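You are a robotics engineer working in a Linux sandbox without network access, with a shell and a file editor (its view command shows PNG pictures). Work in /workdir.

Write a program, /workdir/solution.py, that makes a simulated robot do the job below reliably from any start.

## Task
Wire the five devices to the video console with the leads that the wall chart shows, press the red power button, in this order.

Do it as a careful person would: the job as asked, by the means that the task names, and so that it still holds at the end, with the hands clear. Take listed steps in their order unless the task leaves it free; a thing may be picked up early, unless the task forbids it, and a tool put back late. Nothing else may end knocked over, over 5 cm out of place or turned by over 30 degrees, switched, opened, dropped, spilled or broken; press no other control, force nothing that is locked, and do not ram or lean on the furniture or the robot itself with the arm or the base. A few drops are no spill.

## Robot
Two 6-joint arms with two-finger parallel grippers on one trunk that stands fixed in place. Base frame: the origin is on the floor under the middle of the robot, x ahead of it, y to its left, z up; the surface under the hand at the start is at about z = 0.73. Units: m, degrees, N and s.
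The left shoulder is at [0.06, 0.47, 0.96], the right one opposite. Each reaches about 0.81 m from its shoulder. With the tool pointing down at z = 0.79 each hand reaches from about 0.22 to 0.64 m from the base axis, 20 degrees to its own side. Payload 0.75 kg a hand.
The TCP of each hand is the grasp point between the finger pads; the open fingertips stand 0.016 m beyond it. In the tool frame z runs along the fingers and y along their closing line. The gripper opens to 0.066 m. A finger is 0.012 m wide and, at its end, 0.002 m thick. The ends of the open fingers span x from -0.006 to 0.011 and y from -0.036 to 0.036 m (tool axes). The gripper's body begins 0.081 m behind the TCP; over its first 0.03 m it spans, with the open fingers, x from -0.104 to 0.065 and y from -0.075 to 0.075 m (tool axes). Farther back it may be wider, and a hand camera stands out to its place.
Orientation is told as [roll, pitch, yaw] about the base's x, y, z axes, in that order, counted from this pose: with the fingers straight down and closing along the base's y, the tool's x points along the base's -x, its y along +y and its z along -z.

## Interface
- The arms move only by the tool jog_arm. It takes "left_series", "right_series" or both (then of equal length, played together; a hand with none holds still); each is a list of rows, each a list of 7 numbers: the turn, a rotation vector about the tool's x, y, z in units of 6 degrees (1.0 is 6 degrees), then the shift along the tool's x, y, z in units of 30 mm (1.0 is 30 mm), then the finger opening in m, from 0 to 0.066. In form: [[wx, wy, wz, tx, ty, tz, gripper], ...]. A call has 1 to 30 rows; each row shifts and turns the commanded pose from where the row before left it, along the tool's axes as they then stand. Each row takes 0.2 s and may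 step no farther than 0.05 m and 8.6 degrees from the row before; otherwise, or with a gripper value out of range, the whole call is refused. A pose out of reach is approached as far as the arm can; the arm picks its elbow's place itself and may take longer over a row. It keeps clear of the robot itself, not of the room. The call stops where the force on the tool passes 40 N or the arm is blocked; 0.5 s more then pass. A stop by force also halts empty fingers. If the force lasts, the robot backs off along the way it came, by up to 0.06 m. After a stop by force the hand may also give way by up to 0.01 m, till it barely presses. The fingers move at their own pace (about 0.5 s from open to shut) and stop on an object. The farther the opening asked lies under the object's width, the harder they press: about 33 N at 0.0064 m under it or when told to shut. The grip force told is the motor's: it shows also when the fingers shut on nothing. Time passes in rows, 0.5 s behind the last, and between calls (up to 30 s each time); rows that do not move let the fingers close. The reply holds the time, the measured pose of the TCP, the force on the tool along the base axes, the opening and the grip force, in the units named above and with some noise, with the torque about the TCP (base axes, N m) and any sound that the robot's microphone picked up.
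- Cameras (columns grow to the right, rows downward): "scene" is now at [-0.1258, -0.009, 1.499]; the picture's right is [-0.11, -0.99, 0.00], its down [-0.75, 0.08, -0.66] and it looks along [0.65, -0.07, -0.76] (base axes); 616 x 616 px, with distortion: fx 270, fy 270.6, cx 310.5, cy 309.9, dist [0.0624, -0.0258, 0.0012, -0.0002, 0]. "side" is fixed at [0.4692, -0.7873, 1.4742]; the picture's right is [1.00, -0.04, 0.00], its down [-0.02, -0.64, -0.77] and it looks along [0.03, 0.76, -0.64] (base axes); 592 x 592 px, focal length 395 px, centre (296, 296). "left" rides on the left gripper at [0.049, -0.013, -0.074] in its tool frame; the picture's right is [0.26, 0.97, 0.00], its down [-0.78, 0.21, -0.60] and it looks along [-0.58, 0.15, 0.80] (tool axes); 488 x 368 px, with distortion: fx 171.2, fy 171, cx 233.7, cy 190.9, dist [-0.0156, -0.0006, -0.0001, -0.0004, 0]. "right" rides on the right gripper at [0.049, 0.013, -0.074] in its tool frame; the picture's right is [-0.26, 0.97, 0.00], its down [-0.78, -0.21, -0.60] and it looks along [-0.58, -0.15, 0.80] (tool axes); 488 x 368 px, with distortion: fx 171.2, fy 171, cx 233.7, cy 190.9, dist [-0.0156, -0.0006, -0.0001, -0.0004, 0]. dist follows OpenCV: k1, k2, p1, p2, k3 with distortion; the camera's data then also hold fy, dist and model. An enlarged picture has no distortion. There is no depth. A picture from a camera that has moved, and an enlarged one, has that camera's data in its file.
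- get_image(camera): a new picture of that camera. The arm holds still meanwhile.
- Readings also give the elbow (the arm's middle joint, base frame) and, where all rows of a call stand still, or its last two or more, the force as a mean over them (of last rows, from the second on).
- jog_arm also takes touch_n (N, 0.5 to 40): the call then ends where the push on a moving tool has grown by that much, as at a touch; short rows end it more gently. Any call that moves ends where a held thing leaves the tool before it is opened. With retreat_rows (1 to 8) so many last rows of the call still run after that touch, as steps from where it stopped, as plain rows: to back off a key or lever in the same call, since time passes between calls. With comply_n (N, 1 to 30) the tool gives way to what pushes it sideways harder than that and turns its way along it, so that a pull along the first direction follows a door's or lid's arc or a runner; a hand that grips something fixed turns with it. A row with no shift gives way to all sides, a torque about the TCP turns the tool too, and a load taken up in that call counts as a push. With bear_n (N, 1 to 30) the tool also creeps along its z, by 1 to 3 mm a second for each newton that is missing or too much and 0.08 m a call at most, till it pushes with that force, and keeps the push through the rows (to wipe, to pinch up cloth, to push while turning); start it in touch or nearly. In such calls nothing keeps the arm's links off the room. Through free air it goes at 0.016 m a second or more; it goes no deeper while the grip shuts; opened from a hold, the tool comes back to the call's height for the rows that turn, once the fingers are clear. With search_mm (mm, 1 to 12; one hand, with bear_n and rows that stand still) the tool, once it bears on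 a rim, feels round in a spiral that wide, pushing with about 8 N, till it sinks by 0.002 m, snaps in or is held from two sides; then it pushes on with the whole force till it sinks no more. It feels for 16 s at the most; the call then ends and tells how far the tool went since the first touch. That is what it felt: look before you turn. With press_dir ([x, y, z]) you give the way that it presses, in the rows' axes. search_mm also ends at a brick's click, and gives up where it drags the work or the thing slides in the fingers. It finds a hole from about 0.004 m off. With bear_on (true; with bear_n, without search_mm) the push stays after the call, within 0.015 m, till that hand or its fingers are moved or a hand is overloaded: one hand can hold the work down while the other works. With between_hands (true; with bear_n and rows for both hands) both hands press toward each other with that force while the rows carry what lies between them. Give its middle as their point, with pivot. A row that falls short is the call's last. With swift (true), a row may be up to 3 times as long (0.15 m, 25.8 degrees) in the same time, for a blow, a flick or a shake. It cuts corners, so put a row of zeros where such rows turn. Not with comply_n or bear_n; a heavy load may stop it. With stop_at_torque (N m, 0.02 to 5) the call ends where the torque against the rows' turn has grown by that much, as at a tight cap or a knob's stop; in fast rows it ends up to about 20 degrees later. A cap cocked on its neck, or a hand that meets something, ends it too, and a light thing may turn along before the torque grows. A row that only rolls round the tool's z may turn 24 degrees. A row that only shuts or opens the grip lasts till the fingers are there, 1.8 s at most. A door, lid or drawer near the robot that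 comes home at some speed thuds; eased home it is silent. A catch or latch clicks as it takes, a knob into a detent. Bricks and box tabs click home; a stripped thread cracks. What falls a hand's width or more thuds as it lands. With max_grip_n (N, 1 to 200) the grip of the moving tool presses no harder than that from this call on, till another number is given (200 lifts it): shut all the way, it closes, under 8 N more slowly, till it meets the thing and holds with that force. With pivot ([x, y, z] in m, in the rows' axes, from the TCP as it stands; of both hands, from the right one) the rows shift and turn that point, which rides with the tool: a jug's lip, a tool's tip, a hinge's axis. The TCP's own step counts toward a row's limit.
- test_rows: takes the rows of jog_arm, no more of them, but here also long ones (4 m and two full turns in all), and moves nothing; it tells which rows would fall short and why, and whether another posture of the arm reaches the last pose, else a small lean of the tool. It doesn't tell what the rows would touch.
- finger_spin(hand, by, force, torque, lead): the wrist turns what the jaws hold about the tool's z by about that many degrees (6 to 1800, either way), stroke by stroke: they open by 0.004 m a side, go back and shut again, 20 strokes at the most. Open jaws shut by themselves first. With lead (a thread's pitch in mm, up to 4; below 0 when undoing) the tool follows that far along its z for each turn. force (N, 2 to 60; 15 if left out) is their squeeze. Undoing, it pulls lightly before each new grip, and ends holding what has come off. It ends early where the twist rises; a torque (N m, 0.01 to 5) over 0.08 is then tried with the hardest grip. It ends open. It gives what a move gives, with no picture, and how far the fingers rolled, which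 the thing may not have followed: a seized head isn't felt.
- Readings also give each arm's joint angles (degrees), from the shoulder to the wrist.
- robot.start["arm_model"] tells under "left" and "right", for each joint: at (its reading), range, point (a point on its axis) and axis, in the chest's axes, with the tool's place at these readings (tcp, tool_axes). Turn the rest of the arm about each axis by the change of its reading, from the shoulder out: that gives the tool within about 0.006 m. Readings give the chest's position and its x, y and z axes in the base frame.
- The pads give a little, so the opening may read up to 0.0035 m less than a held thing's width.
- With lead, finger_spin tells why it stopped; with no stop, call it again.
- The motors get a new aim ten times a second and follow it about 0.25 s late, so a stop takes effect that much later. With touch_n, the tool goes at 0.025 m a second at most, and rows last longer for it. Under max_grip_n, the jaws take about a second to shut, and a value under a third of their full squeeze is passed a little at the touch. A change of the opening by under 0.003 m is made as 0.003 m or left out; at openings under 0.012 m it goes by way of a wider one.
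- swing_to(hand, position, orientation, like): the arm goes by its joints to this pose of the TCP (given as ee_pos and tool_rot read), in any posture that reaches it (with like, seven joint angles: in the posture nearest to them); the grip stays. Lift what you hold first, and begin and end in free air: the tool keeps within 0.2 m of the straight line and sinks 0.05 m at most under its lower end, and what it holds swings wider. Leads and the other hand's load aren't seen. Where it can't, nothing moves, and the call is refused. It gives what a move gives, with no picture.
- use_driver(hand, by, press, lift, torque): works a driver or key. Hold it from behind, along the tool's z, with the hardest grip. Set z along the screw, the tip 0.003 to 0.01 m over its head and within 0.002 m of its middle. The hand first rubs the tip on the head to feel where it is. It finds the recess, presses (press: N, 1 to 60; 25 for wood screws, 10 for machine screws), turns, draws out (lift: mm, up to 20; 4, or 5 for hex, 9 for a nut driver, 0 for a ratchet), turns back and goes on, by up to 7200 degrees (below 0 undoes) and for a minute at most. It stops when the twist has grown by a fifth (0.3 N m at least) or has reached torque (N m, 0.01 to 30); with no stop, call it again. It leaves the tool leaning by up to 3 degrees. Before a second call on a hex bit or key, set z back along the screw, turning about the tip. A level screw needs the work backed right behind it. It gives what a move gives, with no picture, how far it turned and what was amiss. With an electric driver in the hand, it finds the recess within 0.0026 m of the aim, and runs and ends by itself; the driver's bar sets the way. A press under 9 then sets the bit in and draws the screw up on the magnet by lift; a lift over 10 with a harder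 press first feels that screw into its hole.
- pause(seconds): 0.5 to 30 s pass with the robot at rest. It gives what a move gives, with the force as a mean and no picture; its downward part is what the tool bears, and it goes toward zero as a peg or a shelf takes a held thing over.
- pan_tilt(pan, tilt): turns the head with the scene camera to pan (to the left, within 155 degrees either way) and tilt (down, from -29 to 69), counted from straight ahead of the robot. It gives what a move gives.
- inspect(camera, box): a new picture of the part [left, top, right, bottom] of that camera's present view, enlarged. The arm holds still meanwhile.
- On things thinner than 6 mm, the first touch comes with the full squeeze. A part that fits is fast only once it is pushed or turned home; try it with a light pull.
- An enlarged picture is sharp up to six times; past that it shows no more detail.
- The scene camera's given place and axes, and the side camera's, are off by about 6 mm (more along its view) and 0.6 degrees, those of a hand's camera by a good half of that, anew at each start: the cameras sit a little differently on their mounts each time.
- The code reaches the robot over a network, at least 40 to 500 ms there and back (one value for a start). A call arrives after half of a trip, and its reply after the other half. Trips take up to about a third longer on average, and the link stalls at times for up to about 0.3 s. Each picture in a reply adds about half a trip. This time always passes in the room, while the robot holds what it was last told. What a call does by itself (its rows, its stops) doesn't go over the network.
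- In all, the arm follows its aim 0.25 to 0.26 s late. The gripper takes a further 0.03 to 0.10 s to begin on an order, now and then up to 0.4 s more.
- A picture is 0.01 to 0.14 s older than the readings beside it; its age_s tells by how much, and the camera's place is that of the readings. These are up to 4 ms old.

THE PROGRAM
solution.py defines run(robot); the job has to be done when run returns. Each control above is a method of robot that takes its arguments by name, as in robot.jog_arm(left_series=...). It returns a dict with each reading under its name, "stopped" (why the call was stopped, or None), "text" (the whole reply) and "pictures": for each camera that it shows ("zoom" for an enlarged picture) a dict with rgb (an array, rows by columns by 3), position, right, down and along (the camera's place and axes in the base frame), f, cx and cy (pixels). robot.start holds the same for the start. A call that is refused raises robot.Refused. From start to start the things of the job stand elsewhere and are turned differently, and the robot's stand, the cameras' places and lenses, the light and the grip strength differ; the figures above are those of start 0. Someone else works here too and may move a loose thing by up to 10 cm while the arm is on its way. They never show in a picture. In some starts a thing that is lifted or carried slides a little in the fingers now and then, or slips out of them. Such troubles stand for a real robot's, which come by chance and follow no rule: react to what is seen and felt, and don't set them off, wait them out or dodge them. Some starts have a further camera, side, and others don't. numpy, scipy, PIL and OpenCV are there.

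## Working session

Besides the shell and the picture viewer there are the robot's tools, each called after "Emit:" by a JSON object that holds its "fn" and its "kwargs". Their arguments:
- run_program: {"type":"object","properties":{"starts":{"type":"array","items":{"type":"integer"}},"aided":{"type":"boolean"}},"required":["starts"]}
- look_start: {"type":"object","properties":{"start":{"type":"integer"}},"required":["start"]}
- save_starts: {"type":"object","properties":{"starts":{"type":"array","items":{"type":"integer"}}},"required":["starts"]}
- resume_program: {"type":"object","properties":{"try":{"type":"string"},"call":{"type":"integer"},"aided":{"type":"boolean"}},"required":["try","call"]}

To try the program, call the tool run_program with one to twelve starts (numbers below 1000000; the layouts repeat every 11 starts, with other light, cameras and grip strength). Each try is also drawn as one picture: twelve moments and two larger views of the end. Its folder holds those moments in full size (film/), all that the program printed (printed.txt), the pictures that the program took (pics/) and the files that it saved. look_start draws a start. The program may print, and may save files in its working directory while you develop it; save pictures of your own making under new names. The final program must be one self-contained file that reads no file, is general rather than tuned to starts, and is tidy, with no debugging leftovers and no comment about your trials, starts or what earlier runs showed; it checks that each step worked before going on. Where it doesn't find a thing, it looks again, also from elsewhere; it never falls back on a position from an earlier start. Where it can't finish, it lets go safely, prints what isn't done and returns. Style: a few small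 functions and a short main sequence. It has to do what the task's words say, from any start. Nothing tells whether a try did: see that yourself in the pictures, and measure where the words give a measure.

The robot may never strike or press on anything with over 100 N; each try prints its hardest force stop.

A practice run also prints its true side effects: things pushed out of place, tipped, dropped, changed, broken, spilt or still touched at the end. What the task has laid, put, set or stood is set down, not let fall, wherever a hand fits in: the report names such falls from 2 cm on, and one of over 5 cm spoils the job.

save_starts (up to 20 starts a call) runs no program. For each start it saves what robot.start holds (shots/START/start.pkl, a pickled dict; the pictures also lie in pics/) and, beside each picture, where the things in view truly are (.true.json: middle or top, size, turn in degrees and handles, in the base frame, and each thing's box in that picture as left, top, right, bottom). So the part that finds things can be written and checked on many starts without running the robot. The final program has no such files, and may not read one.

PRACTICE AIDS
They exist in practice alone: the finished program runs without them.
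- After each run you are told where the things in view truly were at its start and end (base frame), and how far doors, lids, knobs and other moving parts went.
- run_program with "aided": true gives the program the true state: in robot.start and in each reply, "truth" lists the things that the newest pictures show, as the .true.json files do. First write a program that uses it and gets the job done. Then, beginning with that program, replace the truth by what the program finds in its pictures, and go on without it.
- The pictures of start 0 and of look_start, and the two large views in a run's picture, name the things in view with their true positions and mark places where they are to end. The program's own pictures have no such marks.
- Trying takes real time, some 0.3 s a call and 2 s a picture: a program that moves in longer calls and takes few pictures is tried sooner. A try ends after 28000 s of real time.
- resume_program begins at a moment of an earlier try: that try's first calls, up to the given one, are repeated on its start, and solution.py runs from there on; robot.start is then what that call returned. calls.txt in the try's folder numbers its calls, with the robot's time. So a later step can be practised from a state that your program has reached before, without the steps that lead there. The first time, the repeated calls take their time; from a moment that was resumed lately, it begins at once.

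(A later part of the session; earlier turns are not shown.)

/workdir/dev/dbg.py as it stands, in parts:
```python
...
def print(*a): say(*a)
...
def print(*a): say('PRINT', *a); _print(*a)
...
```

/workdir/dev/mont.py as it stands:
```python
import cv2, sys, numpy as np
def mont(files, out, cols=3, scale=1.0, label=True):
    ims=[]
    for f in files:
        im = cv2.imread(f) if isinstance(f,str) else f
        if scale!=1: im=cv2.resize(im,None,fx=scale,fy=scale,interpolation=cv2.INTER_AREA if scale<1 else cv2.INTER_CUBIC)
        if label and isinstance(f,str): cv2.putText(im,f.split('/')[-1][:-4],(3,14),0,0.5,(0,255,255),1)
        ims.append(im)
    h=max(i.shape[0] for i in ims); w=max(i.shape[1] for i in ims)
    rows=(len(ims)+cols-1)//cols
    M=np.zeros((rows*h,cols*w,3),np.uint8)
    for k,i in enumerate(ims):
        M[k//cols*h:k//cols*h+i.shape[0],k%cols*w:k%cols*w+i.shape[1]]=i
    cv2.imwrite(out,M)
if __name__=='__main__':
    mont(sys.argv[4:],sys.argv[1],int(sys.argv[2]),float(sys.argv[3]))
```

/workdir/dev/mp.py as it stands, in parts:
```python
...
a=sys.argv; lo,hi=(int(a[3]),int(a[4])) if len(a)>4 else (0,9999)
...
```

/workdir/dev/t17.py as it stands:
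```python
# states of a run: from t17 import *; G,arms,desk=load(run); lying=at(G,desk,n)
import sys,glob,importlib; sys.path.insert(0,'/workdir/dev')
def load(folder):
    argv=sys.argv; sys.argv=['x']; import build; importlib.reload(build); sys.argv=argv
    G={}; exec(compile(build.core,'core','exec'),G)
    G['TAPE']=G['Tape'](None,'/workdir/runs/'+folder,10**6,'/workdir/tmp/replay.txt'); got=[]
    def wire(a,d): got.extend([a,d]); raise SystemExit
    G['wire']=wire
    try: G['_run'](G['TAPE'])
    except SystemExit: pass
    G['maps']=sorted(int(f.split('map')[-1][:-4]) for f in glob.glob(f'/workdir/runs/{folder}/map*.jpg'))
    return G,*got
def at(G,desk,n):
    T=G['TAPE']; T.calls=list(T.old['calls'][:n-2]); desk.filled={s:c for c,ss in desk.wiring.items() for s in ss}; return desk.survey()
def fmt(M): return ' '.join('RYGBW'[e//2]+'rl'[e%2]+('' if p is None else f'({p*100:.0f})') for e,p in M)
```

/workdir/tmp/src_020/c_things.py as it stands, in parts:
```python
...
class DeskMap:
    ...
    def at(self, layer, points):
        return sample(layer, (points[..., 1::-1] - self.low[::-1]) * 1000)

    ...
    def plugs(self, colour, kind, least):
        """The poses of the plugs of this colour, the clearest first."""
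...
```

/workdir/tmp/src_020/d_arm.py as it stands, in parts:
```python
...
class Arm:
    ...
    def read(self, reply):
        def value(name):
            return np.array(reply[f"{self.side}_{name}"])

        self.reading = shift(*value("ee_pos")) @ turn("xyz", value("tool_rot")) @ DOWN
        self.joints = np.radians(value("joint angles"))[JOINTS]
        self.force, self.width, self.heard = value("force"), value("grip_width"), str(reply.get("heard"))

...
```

```bash
cd /workdir; python3 dev/sm.py 020 45 | cut -c1-210; python3 dev/sm.py 020 13 27 | cut -c1-200
```

```text
## 020_start45
 28 yc r (-58,-73,23) b16 t30 relay s97 w10.9 ->[-105,-29,24]
48 !tug yellow key light right [-288.00 -133.90   21.61   -5.44  -29.67  -20.28] 0.08 w0.0 !the fingers shut on nothing.
63 !tug yellow key light right [-293.10 -128.50   21.61   -7.82  -29.31  -29.17] 0.08 w0.0 !the fingers shut on nothing.
78 !tug yellow key light right [-279.55 -139.27   21.61   -2.77  -29.91  -10.34] 0.08 w0.0 !the fingers shut on nothing.
93 !tug yellow key light right [-296.70 -119.20   21.61  -14.83  -27.49  -55.34] 0.08 w0.0 !the fingers shut on nothing.
108 !tug yellow key light right [-267.00 -142.55   21.61   -1.14  -29.99   -4.24] 0.08 w0.0 !the fingers shut on nothing.
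123 !tug yellow key light right [-296.18 -106.00   21.00    7.75  -15.80   51.88] 0.08 w0.0 !the fingers shut on nothing.
138 !tug yellow key light right [-294.27  -99.45   21.00    7.51  -15.88   50.23] 0.08 w0.0 !the fingers shut on nothing.
153 !tug yellow key light right [-291.82  -92.36   21.61   12.35  -28.27   46.11] 0.08 w0.0 !the fingers shut on nothing.
168 !tug yellow key light right [-243.50 -138.00   21.61    2.63  -29.92    9.83] 0.08 w1.9
184 wc r (-87,-155,20) b16 t30 s99 w14.9 s65 |20N:6 SNAP|24N:10
215 bc r (-74,-296,6) b16 t30 relay s100 w19.2 ->[-90,-177,24]
235 wd r (-58,-227,-4) b16 t30 s99 w14.9 s72 |15N:6 SNAP|20N:10
265 gd l (-87,38,-24) b16 t30 relay s90 w10.5 ->[-135,-68,-36]
285 gc l (-44,97,-36) b16 t30 relay s89 w10.9 ->[-105,27,-24]
305 bd r (-73,-371,-12) b16 t30 s100 w18.9 s82 |15N:6 SNAP|20N:10
335 rc l (-117,183,39) b16 t30 s95 w18.9 s91 |15N:6 SNAP|20N:10
365 rd l (-139,220,30) b16 t30 s97 w18.9 s88 |10N:6 SNAP|15N:10
394 gd r (-144,-67,-58) b16 t30 s95 w10.5 s79 |15N:11 SNAP|20N:16
424 gc l (-35,60,-36) b50 t30 relay s77 w2.2 ->[-135,-72,-36] HEARD HEARD: POP, POP
444 rd l (-36,118,33) b16 t30 s100 w18.9 s92 |15N:6 SNAP|20N:11
474 rc l (-9,62,14) b16 t30 s100 w18.9 s89 |15N:6 SNAP|20N:10
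504 gc r (-146,-44,-60) b16 t17 relay s89 w10.9 ->[-120,-40,0]
524 gc r (-130,-43,-33) b16 t30 s94 w10.9 s79 |24N:13 SNAP|24N:15
559 yd r (-52,17,32) b9 t30 relay way0.14 s83[-5 0 1 0 -1 -2] w10.5 ->[-120,53,36]
579 yd l (-117,45,34) b50 t30 s61 w2.8 ->[-75,45,36]
599 yd l (-74,47,34) b9 t30 way0.1 s76 w10.9 ->[-135,47,36]
619 yd l (-125,62,38) b37 t30 way0.41 s62[-10 1 -1 -0 -0 3] w4.7 ->[-75,45,36]
639 yd l (-74,47,31) b9 t30 way0.06 s90[-4 1 0 0 -0 0] w10.9 ->[-150,55,36]
659 yd l (-146,67,41) b50 t30 way0.15 s44 !the yellow plug is no longer where it lay.
667 yd l (-146,68,41) b50 t30 way0.18 s50 w3.4 ->[-75,50,24]
687 yd l (-95,73,39) b16 t30 s67 w10.2 s79 |15N:6 SNAP|20N:11
717 yc r (-5,-20,18) b50 t30 relay way0.48 s61 w2.8 ->[-90,0,0] !stopped in row 7 (right hand): the force on the tool passed its limit THUD !the right arm was stopped in row 7 (right hand): the force on the too
734 gc r (-8,-52,-12) b13 t30 way0.03 s93[1 -1 -4 -0 15 1] w10.9 s80[-4 -0 -1 -0 19 -0] |15N:12 SNAP|20N:17
764 yc l (-22,-84,-30) b37 t30 s97 w4.3 ->[-75,-53,-36]
784 yc l (-74,-58,-40) b16 t30 s89 w10.5 s75 |20N:7 SNAP|24N:11
815 bc r (-99,-178,25) b16 t30 s100 w18.9 s89 |15N:1 s88 |15N:1 s89 |15N:5 SNAP|20N:10
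869 !depths r-0.7 r-0.4 y-0.1 y-0.0 g1.2 g1.3 b1.1 b1.3 w-0.7 w-0.5
870 button w0.0 CLICK 0N:2.3 lamp 100 !The five devices are wired and the console is on.
   errands 28 snaps 13 pressed
## 020_start13
 28 bc r (-160,-239,33) b16 t17 relay s64 w19.1 ->[-90,-176,24]
 48 bd r (-114,-300,20) b16 t17 relay s81 w19.3 ->[-90,-312,-24]
 68 bd r (-89,-315,-15) b16 t30 s100 w19.1 s91 |15N:5 SNAP|20N:10
 98 wd r (-45,-108,10) b16 t30 s99 w15.0 s73 |15N:7 SNAP|20N:10
128 wc r (-86,-34,54) b16 t30 relay s92 w15.0 ->[-75,-283,12]
148 gd r (-86,84,32) b16 t30 way0.08 s95[-1 2 4 0 -5 2] w10.8 s77 |15N:10 SNAP|20N:15
178 !tug red console CAM right [-30.00 -79.90  21.61   5.44 -29.67  20.28] -0.055 w0.0 !the fingers shut on nothing.
193 !tug red console CAM right [-32.36 -77.07  21.61  11.74 -28.44  43.81] -0.055 w2.1
209 rc r (-45,-41,42) b16 t30 relay s99[-2 1 0 0 11 -3] w19.1 ->[-90,61,24]
229 gc l (-110,93,31) b9 t30 relay way0.07 s94 w10.8 ->[-135,15,12]
249 gc r (-137,18,16) b16 t30 relay s100 w10.8 ->[-75,-97,12]
269 rd l (-85,126,52) b16 t30 s98 w18.9 s80 |15N:7 SNAP|20N:10
299 rc l (-67,48,34) b16 t30 s78[2 1 -2 1 7 -2] w18.9 s89 |15N:6 SNAP|20N:10
329 yd r (-88,-15,34) b16 t30 relay s86 w10.8 ->[-90,62,36]
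349 yc r (-79,-52,42) b37 t30 relay s70 w6.0 ->[-90,13,36]
369 gc r (-30,25,9) b16 t30 s100[-2 1 -1 0 9 -1] w10.8 s74[-0 -0 -0 -0 10 0] |15N:15 SNAP|20N:17
399 yd l (-105,46,52) b16 t30 s87 w10.8 s83 |15N:7 SNAP|20N:11
429 !tug yellow console LIGHT right [-75.30 -33.10  21.61   1.96 -29.96   7.32] -0.055 w3.2 HEARD HEARD: POP
445 gc r (-12,-22,8) b16 t30 s88 w10.6 s81 |15N:11 SNAP|20N:16
475 yc l (-66,-79,-18) b16 t30 s99 w10.6 s75 |15N:6 SNAP|20N:11
505 bc r (-75,-178,2) b16 t30 s100 w19.1 s80 |15N:5 SNAP|20N:10
535 wc r (-70,-284,10) b16 t30 s99[-4 1 1 0 0 2] w15.2 s71 |15N:5 SNAP|20N:10
565 !depths r-0.4 r-0.3 y-0.3 y-0.3 g1.0 g1.2 b0.9 b0.8 w-1.1 w-0.4
565 !sure? video drive s99 depth-0.5
574 !depths r-0.4 r-0.3 y-0.3 y-0.3 g1.0 g1.2 b0.9 b0.8 w-1.1 w-0.4
575 button w0.0 CLICK 0N:1.4 lamp 100 !The five devices are wired and the console is on.
   errands 19 snaps 11 pressed
## 020_start27
 28 wc r (-103,-122,-2) b16 t30 s100 w14.7 s71 |20N:5 SNAP|24N:9
 59 gd l (-52,81,9) b16 t30 relay s94 w10.7 ->[-90,-138,-36]
 79 gd r (-91,-138,-34) b16 t30 s92 w10.7 s81 |15N:11 SNAP|20N:15
109 yc l (-92,-62,-20) b16 t30 relay s99 w10.6 ->[-90,-37,-24]
129 gc l (-75,134,52) b16 t30 s100 w10.6 s76 |24N:13 !stopped in row 6 (left hand): the arm was blocked; the commanded pose|24N:13 !stopped in row 9 (left hand): the held thing left the tool; the comm
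162 rc l (-44,211,33) b16 t30 s99 w19.0 s80 |20N:5 SNAP|24N:10
193 rd l (-78,275,38) b16 t30 s99 w19.0 s75 |15N:6 SNAP|20N:10
223 yd l (-66,6,-22) b16 t30 s99 w10.6 s76 |15N:8 SNAP|20N:12
253 yc l (-98,-32,-47) b16 t30 s99 w10.6 s75 |28N:11 s75 |24N:10 SNAP|24N:12
305 bc r (-138,-257,20) b16 t30 relay s100 w19.0 ->[-90,9,36]
325 wd r (-105,-197,-9) b16 t30 relay s100[-4 1 1 -0 -0 -2] w14.9 ->[-90,-280,-36]
345 bd r (-104,-336,-54) b16 t30 s100 w19.0 s84 |15N:6 SNAP|20N:10
375 bc l (-89,7,38) b16 t30 s99 w18.9 s77 |24N:6 SNAP|24N:10
408 wd r (-88,-284,-42) b16 t30 s100 w14.9 s71 |10N:4 SNAP|15N:9
437 !depths r0.1 r0.2 y0.1 y-0.2 g1.3 g-4.3 b1.4 b1.3 w-0.3 w-0.3
437 !sure? console MIC s95[-4 -2 -1 0 -2 0] depth-4.4 w10.7|20N:10 s100[-5 -2 -2 -0 -4 1] depth-4.5 w10.7|24N:12 !stopped in row 5 (left hand): the arm was blocked; the commanded pose|24N:12 s99 depth
486 !depths r0.1 r0.3 y0.1 y-0.2 g1.3 g-1.7 b1.2 b1.1 w-0.3 w-0.3
486 !sure? console MIC s95 depth-2.9 w10.7|15N:11 SNAP|20N:16 s93 depth0.7
514 !depths r0.0 r0.2 y0.1 y-0.2 g1.3 g1.2 b1.5 b1.2 w-0.3 w-0.3
515 button w0.0 0N:0.6 CLICK 4N:2.8 lamp 103 !The five devices are wired and the console is on.
   errands 14 snaps 10 pressed
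```

```bash
cd /workdir && cat dev/mp.py; python3 dev/sm.py 020 25 28 19 31 32 -s | cut -c1-200; grep -h calibration runs/020*/log.txt | cut -c1-80 | tr '\n' ';'
```

```text
# maps of a run: mp.py run [scale] [from] [to]
import sys,glob; sys.path.insert(0,'/workdir/dev')
from mont import mont
a=sys.argv; lo,hi=(int(a[3]),int(a[4])) if len(a)>4 else (0,9999)
F=sorted((f for f in glob.glob(f'/workdir/runs/{a[1]}/map*.jpg') if lo<=int(f.split('map')[-1][:-4])<=hi),key=lambda f:int(f.split('map')[-1][:-4])); s=float(a[2]) if len(a)>2 else .5
mont(F,'/workdir/tmp/a.png',max(1,int(1800/(850*s))),s)
## 020_start19
 28 wc r (-124,-133,23) b16 t30 s99 w14.8 s60 |15N:6 SNAP|20N:11
 78 rc l (-31,195,-0) b16 t30 s100 w18.8 s76 |24N:9 SNAP|24N:11
113 rd l (-29,269,14) b16 t30 s100 w18.8 s91 |15N:6 SNAP|20N:10
163 bd r (-100,-369,-39) b16 t30 s100 w18.8 s93 |15N:5 SNAP|20N:10
213 yd l (-106,130,34) b16 t30 s94 w10.4 s76 |20N:7 SNAP|24N:11
264 gd r (-105,-30,-2) b16 t30 s100 w10.3 s82 |15N:12 SNAP|20N:15
294 gc r (-99,53,40) b16 t30 s99 w10.6 s75 |15N:11 SNAP|20N:16
324 bc r (-56,-175,36) b16 t26 s100 w18.8 s83 |15N:6 SNAP|20N:11
354 yc l (-88,196,-4) b16 t30 s99 w10.6 s76 |15N:2 s80 |15N:7 SNAP|20N:12
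396 wd r (-87,-184,-82) b16 t30 s100[-3 -4 2 -6 9 2] w14.8 s77 |10N:5 SNAP|15N:9
425 !depths r-0.0 r-0.0 y-0.8 y-0.3 g0.5 g1.3 b1.3 b1.1 w-0.4 w-0.6
425 !sure? desk microphone s92 depth-0.6
434 !depths r0.1 r-0.1 y-0.9 y-0.2 g0.6 g1.3 b1.2 b1.3 w-0.4 w-0.6
434 !sure? console LIGHT s89 depth-0.2
443 !depths r0.1 r-0.0 y-0.8 y-0.2 g0.7 g1.4 b1.3 b1.3 w-0.3 w-0.5
444 button w0.0 0N:1.2 CLICK 4N:2.3 lamp 102 !The five devices are wired and the console is on.
   errands 14 snaps 10 pressed
## 020_start25
 48 wc r (-72,-142,-8) b16 t30 s99 w14.8 s65 |20N:6 SNAP|24N:10
140 rc l (-39,176,1) b16 t30 s100 w18.9 s91 |15N:5 SNAP|20N:10
170 rd l (-39,250,10) b16 t30 s100 w18.9 s93 |15N:5 SNAP|20N:10
200 yd l (-53,-9,10) b16 t30 s100 w10.4 s82 |15N:6 SNAP|20N:10
230 gd r (-73,-337,-40) b16 t30 s94 w10.7 s79 |24N:13 SNAP|24N:16
262 gc r (-123,67,54) b16 t30 s100 w10.4 s82 |24N:13 SNAP|24N:16
297 yc l (-97,-39,-54) b16 t30 s98 w10.7 s79 |15N:6 SNAP|20N:11
327 bc r (-110,-271,-15) b16 t30 s100 w18.9 s90 |15N:5 SNAP|20N:10
357 wd r (-78,-216,-12) b16 t30 relay s100[-4 1 1 0 -0 1] w14.8 ->[-90,-296,-36]
377 bd r (-132,-330,-66) b16 t30 s100 w18.9 s96 |15N:0 s93 |20N:5 SNAP|24N:9
420 wd r (-88,-302,-48) b16 t30 s99 w15.0 s74 |20N:4 SNAP|24N:9
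451 !depths r-0.2 r0.0 y-0.2 y-0.5 g1.3 g1.2 b1.5 b0.8 w-0.7 w-0.4
451 !sure? console SCREEN s95 depth-0.1
460 !depths r-0.2 r0.0 y-0.2 y-0.4 g1.2 g1.2 b1.4 b0.8 w-0.7 w-0.4
461 button w0.0 0N:1.5 CLICK 4N:2.6 lamp 101 !The five devices are wired and the console is on.
   errands 15 snaps 10 pressed
## 020_start28
108 wc r (-107,-144,17) b16 t30 s99 w15.0 s63 |20N:6 SNAP|24N:9
139 wd r (-85,-307,-36) b16 t30 relay s100[-4 -0 0 0 -0 0] w14.8 ->[-90,-144,0]
159 bd r (-86,-362,-23) b16 t30 s100 w19.0 s95 |15N:1 s92 |20N:6 SNAP|24N:9
202 wd r (-40,-165,-1) b16 t30 s100 w15.0 s69 |15N:7 SNAP|20N:10
232 gd r (-85,57,12) b16 t30 s100 w10.7 s81 |15N:12 SNAP|20N:16
282 rc l (-80,181,12) b16 t30 s100 w18.9 s94 |15N:6 SNAP|20N:10
312 rd l (-94,255,23) b16 t30 s100 w18.9 s87 |15N:1 s88 |15N:6 SNAP|20N:11
354 yd l (-87,19,10) b16 t30 s100 w10.5 s77 |15N:6 SNAP|20N:10
384 yc l (-91,-31,-46) b16 t30 s100 w10.4 s75 |15N:7 SNAP|20N:11
414 gc r (-98,-51,15) b16 t30 s99 w10.5 s85 |15N:11 SNAP|20N:16
444 bc r (-85,-176,10) b16 t30 s100 w19.0 s92 |15N:1 s88 |20N:6 SNAP|24N:10
487 !depths r-0.2 r-0.1 y-0.5 y-0.3 g1.2 g1.3 b1.0 b1.4 w-0.7 w-1.3
487 !sure? console DRIVE s95 depth-1.0 w14.8|20N:9 s99 depth-0.6
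515 !depths r-0.2 r-0.1 y-0.5 y-0.3 g1.2 g1.3 b1.0 b1.3 w-0.7 w-0.7
516 button w0.0 CLICK 0N:1.6 lamp 101 !The five devices are wired and the console is on.
   errands 16 snaps 10 pressed
## 020_start31
 88 wc r (-103,-142,30) b16 t30 s100 w15.0 s81 |15N:4 SNAP|20N:10
138 wd r (-54,-211,-9) b16 t30 s100 w14.8 s69 |10N:5 SNAP|15N:8
187 gd r (-90,-78,-34) b16 t30 s94 w10.3 s76 |15N:12 SNAP|20N:16
237 rc l (-108,196,-6) b16 t30 s82 w18.8 s88 |15N:6 SNAP|20N:11
267 rd l (-92,274,25) b16 t30 s99 w18.8 s82 |15N:7 SNAP|20N:11
297 yd l (-88,18,12) b16 t30 s100 w10.4 s78 |10N:7 SNAP|15N:10
326 bd r (-121,-366,-28) b16 t30 s100 w19.0 s79 |20N:6 SNAP|24N:9
357 yc l (-91,-31,-46) b16 t30 s100 w10.4 s78 |15N:8 SNAP|20N:12
387 gc r (-81,-57,9) b16 t30 s99 w10.3 s77 |15N:11 SNAP|20N:15
417 bc r (-80,-172,10) b22 t30 way0.03 s85 w18.9 s72 |15N:5 SNAP|20N:10
447 !depths r-0.2 r-0.2 y-0.4 y-1.3 g1.1 g1.2 b1.1 b0.9 w-1.1 w-0.4
447 !sure? key light s94 depth0.5
456 !depths r-0.2 r-0.2 y-0.4 y-1.3 g1.1 g1.2 b1.2 b1.0 w-1.1 w-0.4
456 !sure? video drive s97 depth-0.3
465 !depths r-0.2 r-0.2 y-0.4 y-1.3 g1.0 g1.2 b1.1 b0.9 w-1.1 w-0.4
466 button w0.0 CLICK 0N:1.8 lamp 100 !The five devices are wired and the console is on.
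   errands 16 snaps 10 pressed
## 020_start32
 28 wd r (-120,-210,-4) b16 t30 s99 w15.2 s71 |15N:7 SNAP|20N:11
158 gd r (-89,-84,-30) b16 t30 s98 w10.7 s82 |15N:12 SNAP|20N:17
188 rc l (-29,244,4) b16 t30 s100 w18.9 s78 |15N:6 SNAP|20N:10
218 gc r (-60,-44,2) b16 t30 s100 w10.7 s82 |15N:12 SNAP|20N:14
248 rd l (-31,319,26) b16 t30 s100 w18.9 s80 |15N:6 SNAP|20N:9
278 yd l (-91,38,33) b16 t30 s84 w10.4 s76 |15N:6 SNAP|20N:10
308 yc l (-78,-8,-36) b16 t30 s100 w10.7 s76 |15N:7 SNAP|20N:11
338 bc r (-88,-263,-10) b19 t30 s99 w18.9 s85 |15N:6 SNAP|20N:10
368 wc r (-38,-271,-4) b16 t30 s100 w14.8 s67 |20N:5 SNAP|24N:10
399 bd r (-107,-341,-65) b13 t30 s92 w18.9 s95 |20N:6 SNAP|24N:10
430 !depths r-0.6 r-1.3 y-0.8 y-0.8 g1.0 g1.0 b0.8 b0.7 w-0.8 w-0.5
430 !sure? studio camera s96 depth-0.6
439 !depths r-0.6 r-1.2 y-0.8 y-0.7 g0.9 g0.9 b0.9 b0.8 w-0.7 w-0.5
440 button w0.0 0N:0.0 CLICK 4N:2.5 lamp 102 !The five devices are wired and the console is on.
   errands 15 snaps 10 pressed
[14] calibration [0.96] 1.0;[23] calibration [0.87, 0.89, 0.88, 0.89, 0.9, 0.91] 0.9836;[14] calibration [0.97] 1.0;[23] calibration [0.99] 1.0;[14] calibration [0.97] 1.0;[23] calibration [0.94, 0.93, 0.94, 0.94] 1.0;[14] calibration [0.95] 1.0;[23] calibration [0.96] 1.0;[14] calibration [0.96] 1.0;[23] calibration [0.96] 1.0;[14] calibration [0.96] 1.0;[23] calibration [0.92, 0.92, 0.94] 1.0;[14] calibration [0.96] 1.0;[23] calibration [0.96] 1.0;[14] calibration [0.97] 1.0;[23] calibration [0.94] 0.9836;
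```

```bash
cd /workdir && python3 dev/mp.py 020_start45 0.7 0 270 && python3 -c "
import cv2;print(cv2.imread('tmp/a.png').shape)"; sed -n '/^\[48\]/,/^\[63\]/p' runs/020_start45/log.txt | cut -c1-200
```

```text
(1155, 1788, 3)
[48] seated [('r', 0.0, False), ('r', 0.0, False), ('y', 0.0, False), ('y', 0.0, False), ('g', 0.01, False), ('g', 0.01, False), ('b', 0.0, False), ('b', 0.0, False), ('w', 0.0, False), ('w', 0.0, Fal
[48] tug yellow key light right [-288.00 -133.90   21.61   -5.44  -29.67  -20.28] 0.08
[50]   locate r True [-293 -135   78] moved [-1.24  1.98  0.46] [ 0.55 -0.08  0.17] share 1.0
[55]   shut 0.0 z 75.8 [-0.20 -0.10  0.30] [ 77  27 112 -38  55 127]
[55] PRINT A step went wrong: the fingers shut on nothing.
[61] park [ 1.29 -1.60 -0.17 -0.00  0.40  0.17]
[63] seated [('r', 0.0, False), ('r', 0.0, False), ('y', 0.0, False), ('y', 0.0, False), ('g', 0.01, False), ('g', 0.01, False), ('b', 0.0, False), ('b', 0.0, False), ('w', 0.0, False), ('w', 0.0, Fal
```

View /workdir/tmp/a.png

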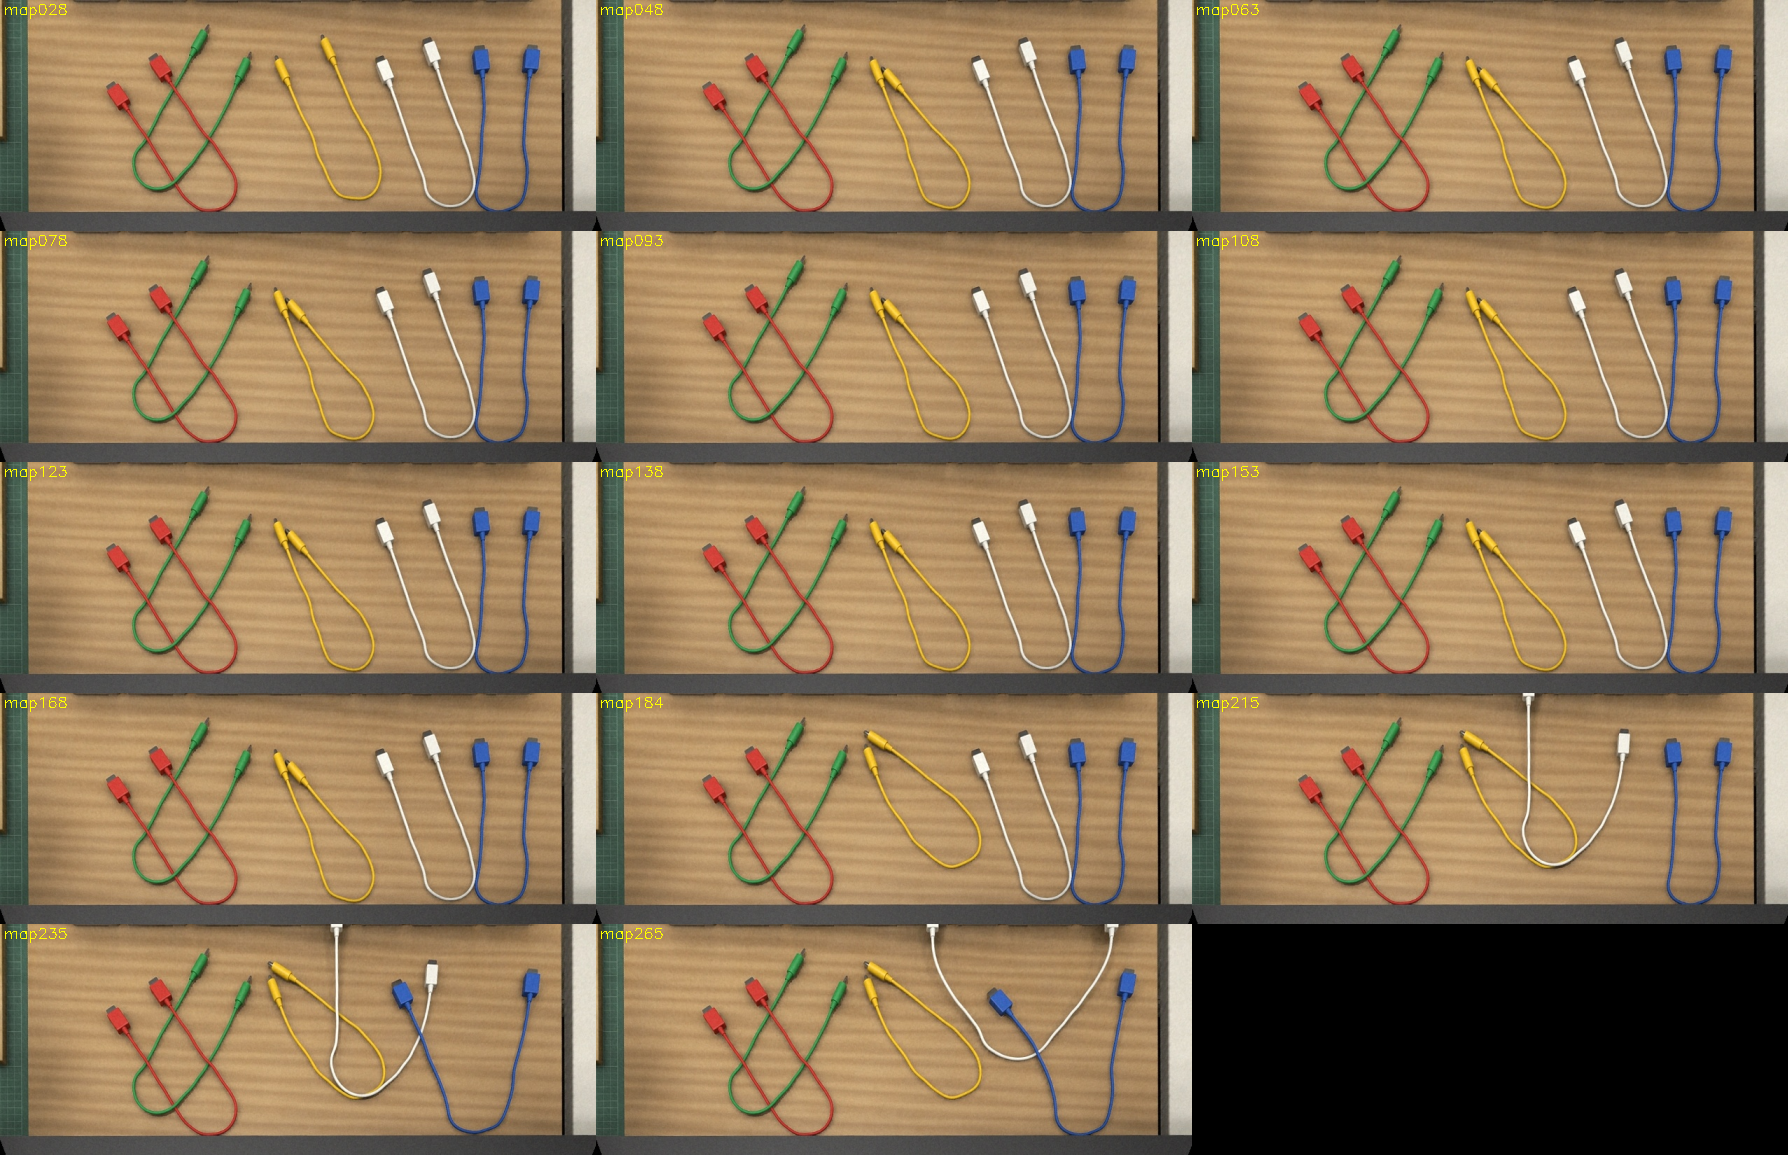

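```bash
cd /workdir && python3 dev/mp.py 020_start45 0.7 394 880 && cat > dev/t22.py <<'E'
import sys; sys.path.insert(0,'dev')
from t17 import *
import numpy as np
G,arms,desk=load(sys.argv[1]); col=sys.argv[2]
src=open('src/c_things.py').read()
for n in map(int,sys.argv[3:]):
    l=at(G,desk,n)
    for least in (0.25,0.15,0.05,-0.1):
        print(n,least,[G['tw'](p)[[0,1,5]].round().astype(int).tolist() for p in l.plugs(col,desk.wiring[col][0].kind,least)])
E
python3 dev/t22.py 020_start45 yellow 48 168
```

```text
48 0.25 [[-88, -5, 22]]
48 0.15 [[-88, -5, 22]]
48 0.05 [[-88, -5, 22]]
48 -0.1 [[-88, -5, 22]]
168 0.25 [[-87, -5, 22]]
168 0.15 [[-87, -5, 22]]
168 0.05 [[-87, -5, 22]]
168 -0.1 [[-87, -5, 22]]
```

View /workdir/tmp/a.png

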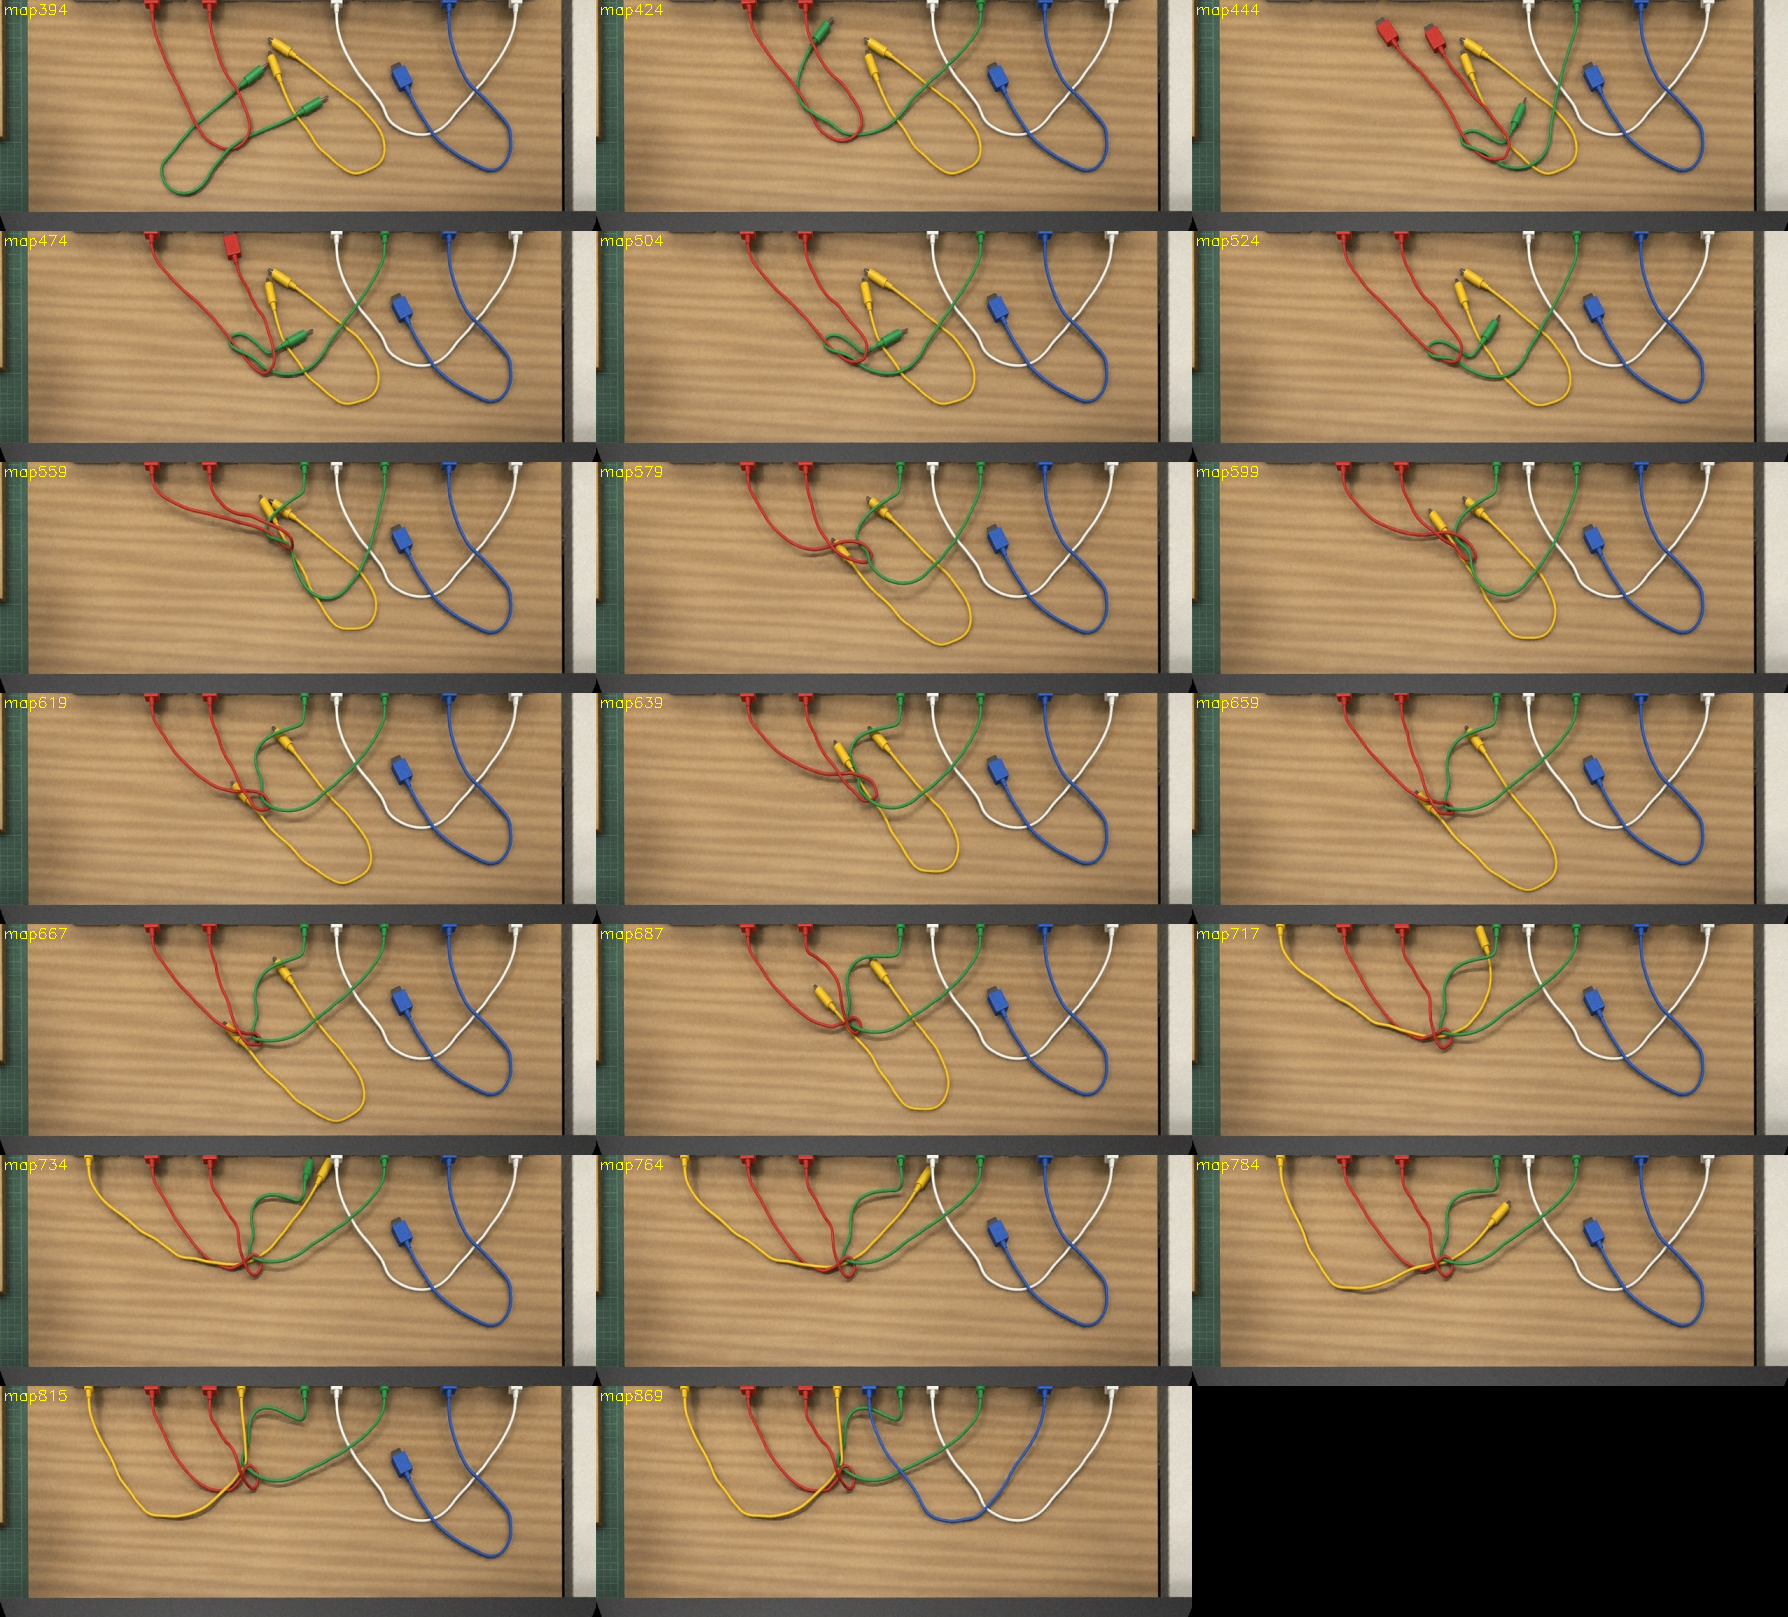

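```bash
cd /workdir && for a in "015 12 15" "016 23 26" "019 34"; do python3 dev/sm.py $a | sed -E 's/ s[0-9]+(\[[^]]*\])?//g; s/ t30//; s/ b16//; s/\|[0-9]+N:[-0-9]+//g' | cut -c1-110 | awk '/^##/{n=0} n++<26' ; done | paste -sd';' | tr -s ' ' | sed 's/;##/\n##/g'; python3 dev/sm.py 020 45 -p | grep plan | head -12
```

```text
## 015_start12; 24 gd l (-87,38,-25) relay w10.6 ->[-85,55,12]; 42 gd l (-79,51,-2) relay w10.4 ->[-85,55,12]; 60 gd l (-84,49,-6) relay w10.6 ->[-85,55,12]; 78 gd l (-83,50,-6) relay w10.4 ->[-85,55,12]; 96 gd l (-83,55,-2) relay w10.4 ->[-85,55,12];114 gd l (-84,52,-4) relay w10.6 ->[-85,55,12];132 yd l (-89,-7,24) relay w10.6 ->[-85,15,12];150 yc r (-58,-73,23) relay w10.4 ->[-85,-36,-12];168 wc r (-87,-155,20) w14.8 SNAP;196 bc r (-74,-296,6) relay w18.8 ->[-85,-183,12];214 wd r (-59,-227,-4) w14.8 SNAP;242 bd r (-73,-372,-15) w18.8 SNAP;270 gd r (-82,51,-2) w0.0 !the green plug was not gripped.;284 gd l (-82,47,-7) b13 relay w10.6 ->[-85,49,12];302 gd r (-81,42,-7) w0.0 !the green plug was not gripped.;316 gd l (-83,36,-12) b13 relay w10.6 ->[-130,38,0];334 gd r (-126,32,-10) w0.0 !the green plug was not gripped.;348 gd r (-126,32,-12) b13 w0.0 !the green plug was not gripped.;362 gc l (-46,99,-30) relay w10.6 ->[-100,-80,-12];380 rc l (-116,181,62) w18.8 SNAP;408 rd l (-137,204,42) w18.8 SNAP;436 gd r (-112,-80,-60) w10.2 !stopped in row 8 (right hand): the held thing left the tool; the comma !the gr;472 gc r (-108,16,-10) relay w10.4 ->[-85,-69,12];490 gd r (-25,-220,-58) b22 w10.6 SNAP;519 yd l (-82,5,8) b50 w3.4 ->[-160,-45,12] HEARD HEARD: POP HEARD HEARD: POP
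## 015_start15; 24 wc r (-71,-140,-2) w14.8 SNAP; 52 bc r (-61,-299,2) relay w19.0 ->[-85,-175,0]; 70 wd r (-76,-213,-6) w14.8 SNAP; 97 yc r (-36,-53,16) relay w10.6 ->[-85,-32,0];115 gd l (-82,63,-14) relay w10.6 ->[-85,-68,0];133 gc l (-31,135,-8) relay w10.3 ->[-85,79,24];151 gd r (-92,-66,-34) w10.3 SNAP;179 gc l (-42,82,2) relay w10.6 ->[-85,-68,0];197 rd l (-175,139,71) relay w19.0 ->[-85,294,24];215 rc l (-87,281,62) w19.0 !the red plug has shifted in the fingers.;235 rc l (-60,94,-18) b13 relay w19.0 ->[-85,148,0];253 rd l (-144,200,80) relay !the red plug is no longer where it lay.;260 rd l (-144,200,79) b13 relay w9.9 ->[-85,286,24];278 rc l (-60,254,46) w9.9 ->[-70,244,0];296 rc l (-76,262,57) w19.0 SNAP;324 rd l (-85,168,76) w19.0 SNAP;352 yd l (-75,3,6) relay w10.3 ->[-85,209,24];370 bd r (-54,-373,-18) w19.0 SNAP;398 yc l (-40,-76,-17) w0.0 !the yellow plug was not gripped.;412 yc r (-37,-72,-16) b13 relay w10.6 ->[-85,-68,-24];430 yc l (-65,-80,-16) w10.3 !the yellow plug has shifted in the fingers.;507 gc l (-53,98,40) relay w1.9 ->[-70,-8,24] HEARD HEARD: POP;525 yc l (-38,46,38) w0.0 !the yellow plug was not gripped.;539 yc l (-37,46,38) b13 w0.0 !the yellow plug was not gripped.;553 gc l (-51,94,40) relay w0.0 !the green plug was not gripped.
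## 016_start23; 28 rd l (-127,229,34) relay w18.9 ->[-85,263,24]; 47 yd l (-87,-7,23) relay w10.5 ->[-85,8,12]; 66 yc r (-58,-73,23) relay w10.9 ->[-85,-33,0]; 85 rc l (-87,168,33) relay w18.9 ->[-85,210,0];104 rd l (-90,266,30) relay w18.9 ->[-85,329,24];123 wc r (-87,-155,20) w14.9 SNAP;152 bc r (-74,-296,4) relay w18.9 ->[-70,-163,36];171 bc r (-69,-166,33) relay w18.9 ->[-70,-166,36];190 rc l (-67,229,38) relay w18.9 ->[-85,276,-12];209 wd r (-58,-228,-7) w14.9 SNAP;238 gd l (-95,39,-39) relay w10.7 ->[-85,-77,-12];257 gc l (-11,91,-28) relay w10.7 ->[-85,53,24];276 bd r (-73,-372,-17) w18.9 SNAP;306 rc l (-114,228,55) w18.9 SNAP;335 rd l (-137,264,52) w18.9 SNAP;364 gd r (-101,-72,-52) w10.7 SNAP;393 bc r (-79,-172,20) relay w18.9 ->[-85,-182,0];412 yc r (-84,-28,17) relay w10.5 ->[-70,-31,-12];431 yc r (-68,-29,9) relay w10.9 ->[-70,-32,-12];450 bc r (-82,-179,4) relay w19.1 ->[-85,-182,12];469 bc r (-84,-182,9) relay w18.9 ->[-85,-182,12];488 bc r (-81,-184,9) relay w18.9 ->[-85,-185,12];507 bc r (-82,-187,9) relay w18.9 ->[-85,-184,0];526 bc r (-81,-187,1) relay w18.9 ->[-85,-184,0];545 bc r (-83,-186,-1) relay w19.1 ->[-85,-184,0]
## 016_start26; 28 yd l (-56,16,16) relay w10.4 ->[-85,30,12]; 47 rd l (-102,269,30) relay w18.9 ->[-85,299,24]; 66 yc r (-36,-53,15) relay w10.4 ->[-85,-14,0]; 85 wc r (-73,-140,-4) w15.2 SNAP;114 rc l (-68,204,31) relay w18.9 ->[-85,246,0];133 wd r (-77,-212,-4) relay w15.2 ->[-100,-271,-36];152 bc r (-62,-299,4) relay w18.9 ->[-70,-129,36];171 gd l (-84,62,-24) relay w10.7 ->[-70,-72,-36];190 bc r (-70,-131,34) relay w18.9 ->[-70,-126,36];209 bc r (-72,-129,36) t26 relay w19.2 ->[-70,-126,36];228 bc r (-71,-127,36) relay w18.9 ->[-70,-126,36];247 bc r (-69,-127,34) relay w18.9 ->[-70,-126,36];266 gc l (-33,126,-28) relay w10.7 ->[-85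,85,36];285 bc r (-69,-127,34) relay w18.9 ->[-70,-127,36];304 bc r (-71,-129,36) relay w19.2 ->[-70,-127,36];323 bc r (-68,-130,34) relay w19.2 ->[-70,-127,36];342 bc r (-69,-129,34) relay w19.2 ->[-70,-127,36];361 gc l (-61,77,4) relay w10.4 ->[-145,43,12];380 rc l (-124,212,54) w18.9 SNAP;410 rd l (-142,245,38) w18.9 SNAP;440 gc l (-122,27,-26) relay w10.7 ->[-70,55,12];459 gd r (-134,-47,-68) b13 t17 relay way0.07 w10.4 ->[-85,-56,-12];478 gc l (-52,44,-15) relay w10.4 ->[-145,71,24];497 bd r (-53,-375,-22) w18.9 SNAP;526 gd r (-121,-26,-52) b13 t17 relay w10.4 ->[-70,-181,-12]
## 019_start34; 28 yd r (-88,-7,24) relay w10.4 ->[-105,7,12]; 48 yc r (-57,-73,23) relay w10.4 ->[-75,-29,0]; 68 yc r (-75,-26,22) relay w10.4 ->[-75,-29,0]; 88 yc r (-75,-26,18) relay w10.6 ->[-75,-29,0];108 yc r (-75,-28,16) relay w10.6 ->[-75,-29,0];128 yc r (-74,-27,17) relay w10.6 ->[-75,-29,0];148 gd l (-87,38,-25) relay; raise LinAlgError("SVD did not converge"); numpy.linalg.LinAlgError: SVD did not converge; errands 7 snaps 0 NO BUTTON
      plan 21.1 Yr(-3) Wl Bl(-19) Wr Gr(-7) Gl(3) Rr Br Rl Gr Gl Yl Yr Bl | r>g
      plan 16.5 Wl Bl(-19) Wr Gr(-7) Gl(3) Rr Br Rl Gr Gl Yl Yr Bl | r>g
      plan 16.3 Bl(-19) Wr Gr(-7) Gl(3) Rr Rl Gr Gl Yl Br Yr Bl | r>g w>y
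      plan 15.0 Wr Gr(-7) Gl(3) Rr Rl Gr Gl Yl Br Yr Bl | r>g b>w w>y
      plan 12.5 Gr(-7) Gl(3) Rr Rl Gr Gl Yl Br Yr Bl | r>g b>w
      plan 8.0 Gl(3) Rr Rl Gr Gl Yl Br Yr Bl | r>g g>y b>w
      plan 4.8 Br Rr Rl Gr Gl(-5) Gl Yl Yr Bl | r>g g>y b>w
      plan 4.5 Rr Rl Gr Gl(-5) Gl Yl Yr Bl | r>g g>y b>w
      plan 2.5 Rl Gr Gl Yl Yr Bl | r>g g>y b>w
      plan 3.3 Gr Gl Yl Yr Bl | r>g g>y b>w
      plan 6.3 Gl(-6) Gl Yl Yr Bl | r>g g>y g>w b>w
      plan 2.3 Rl Rr Gl Yl Yr Bl | r>y r>g g>y g>w b>w
```

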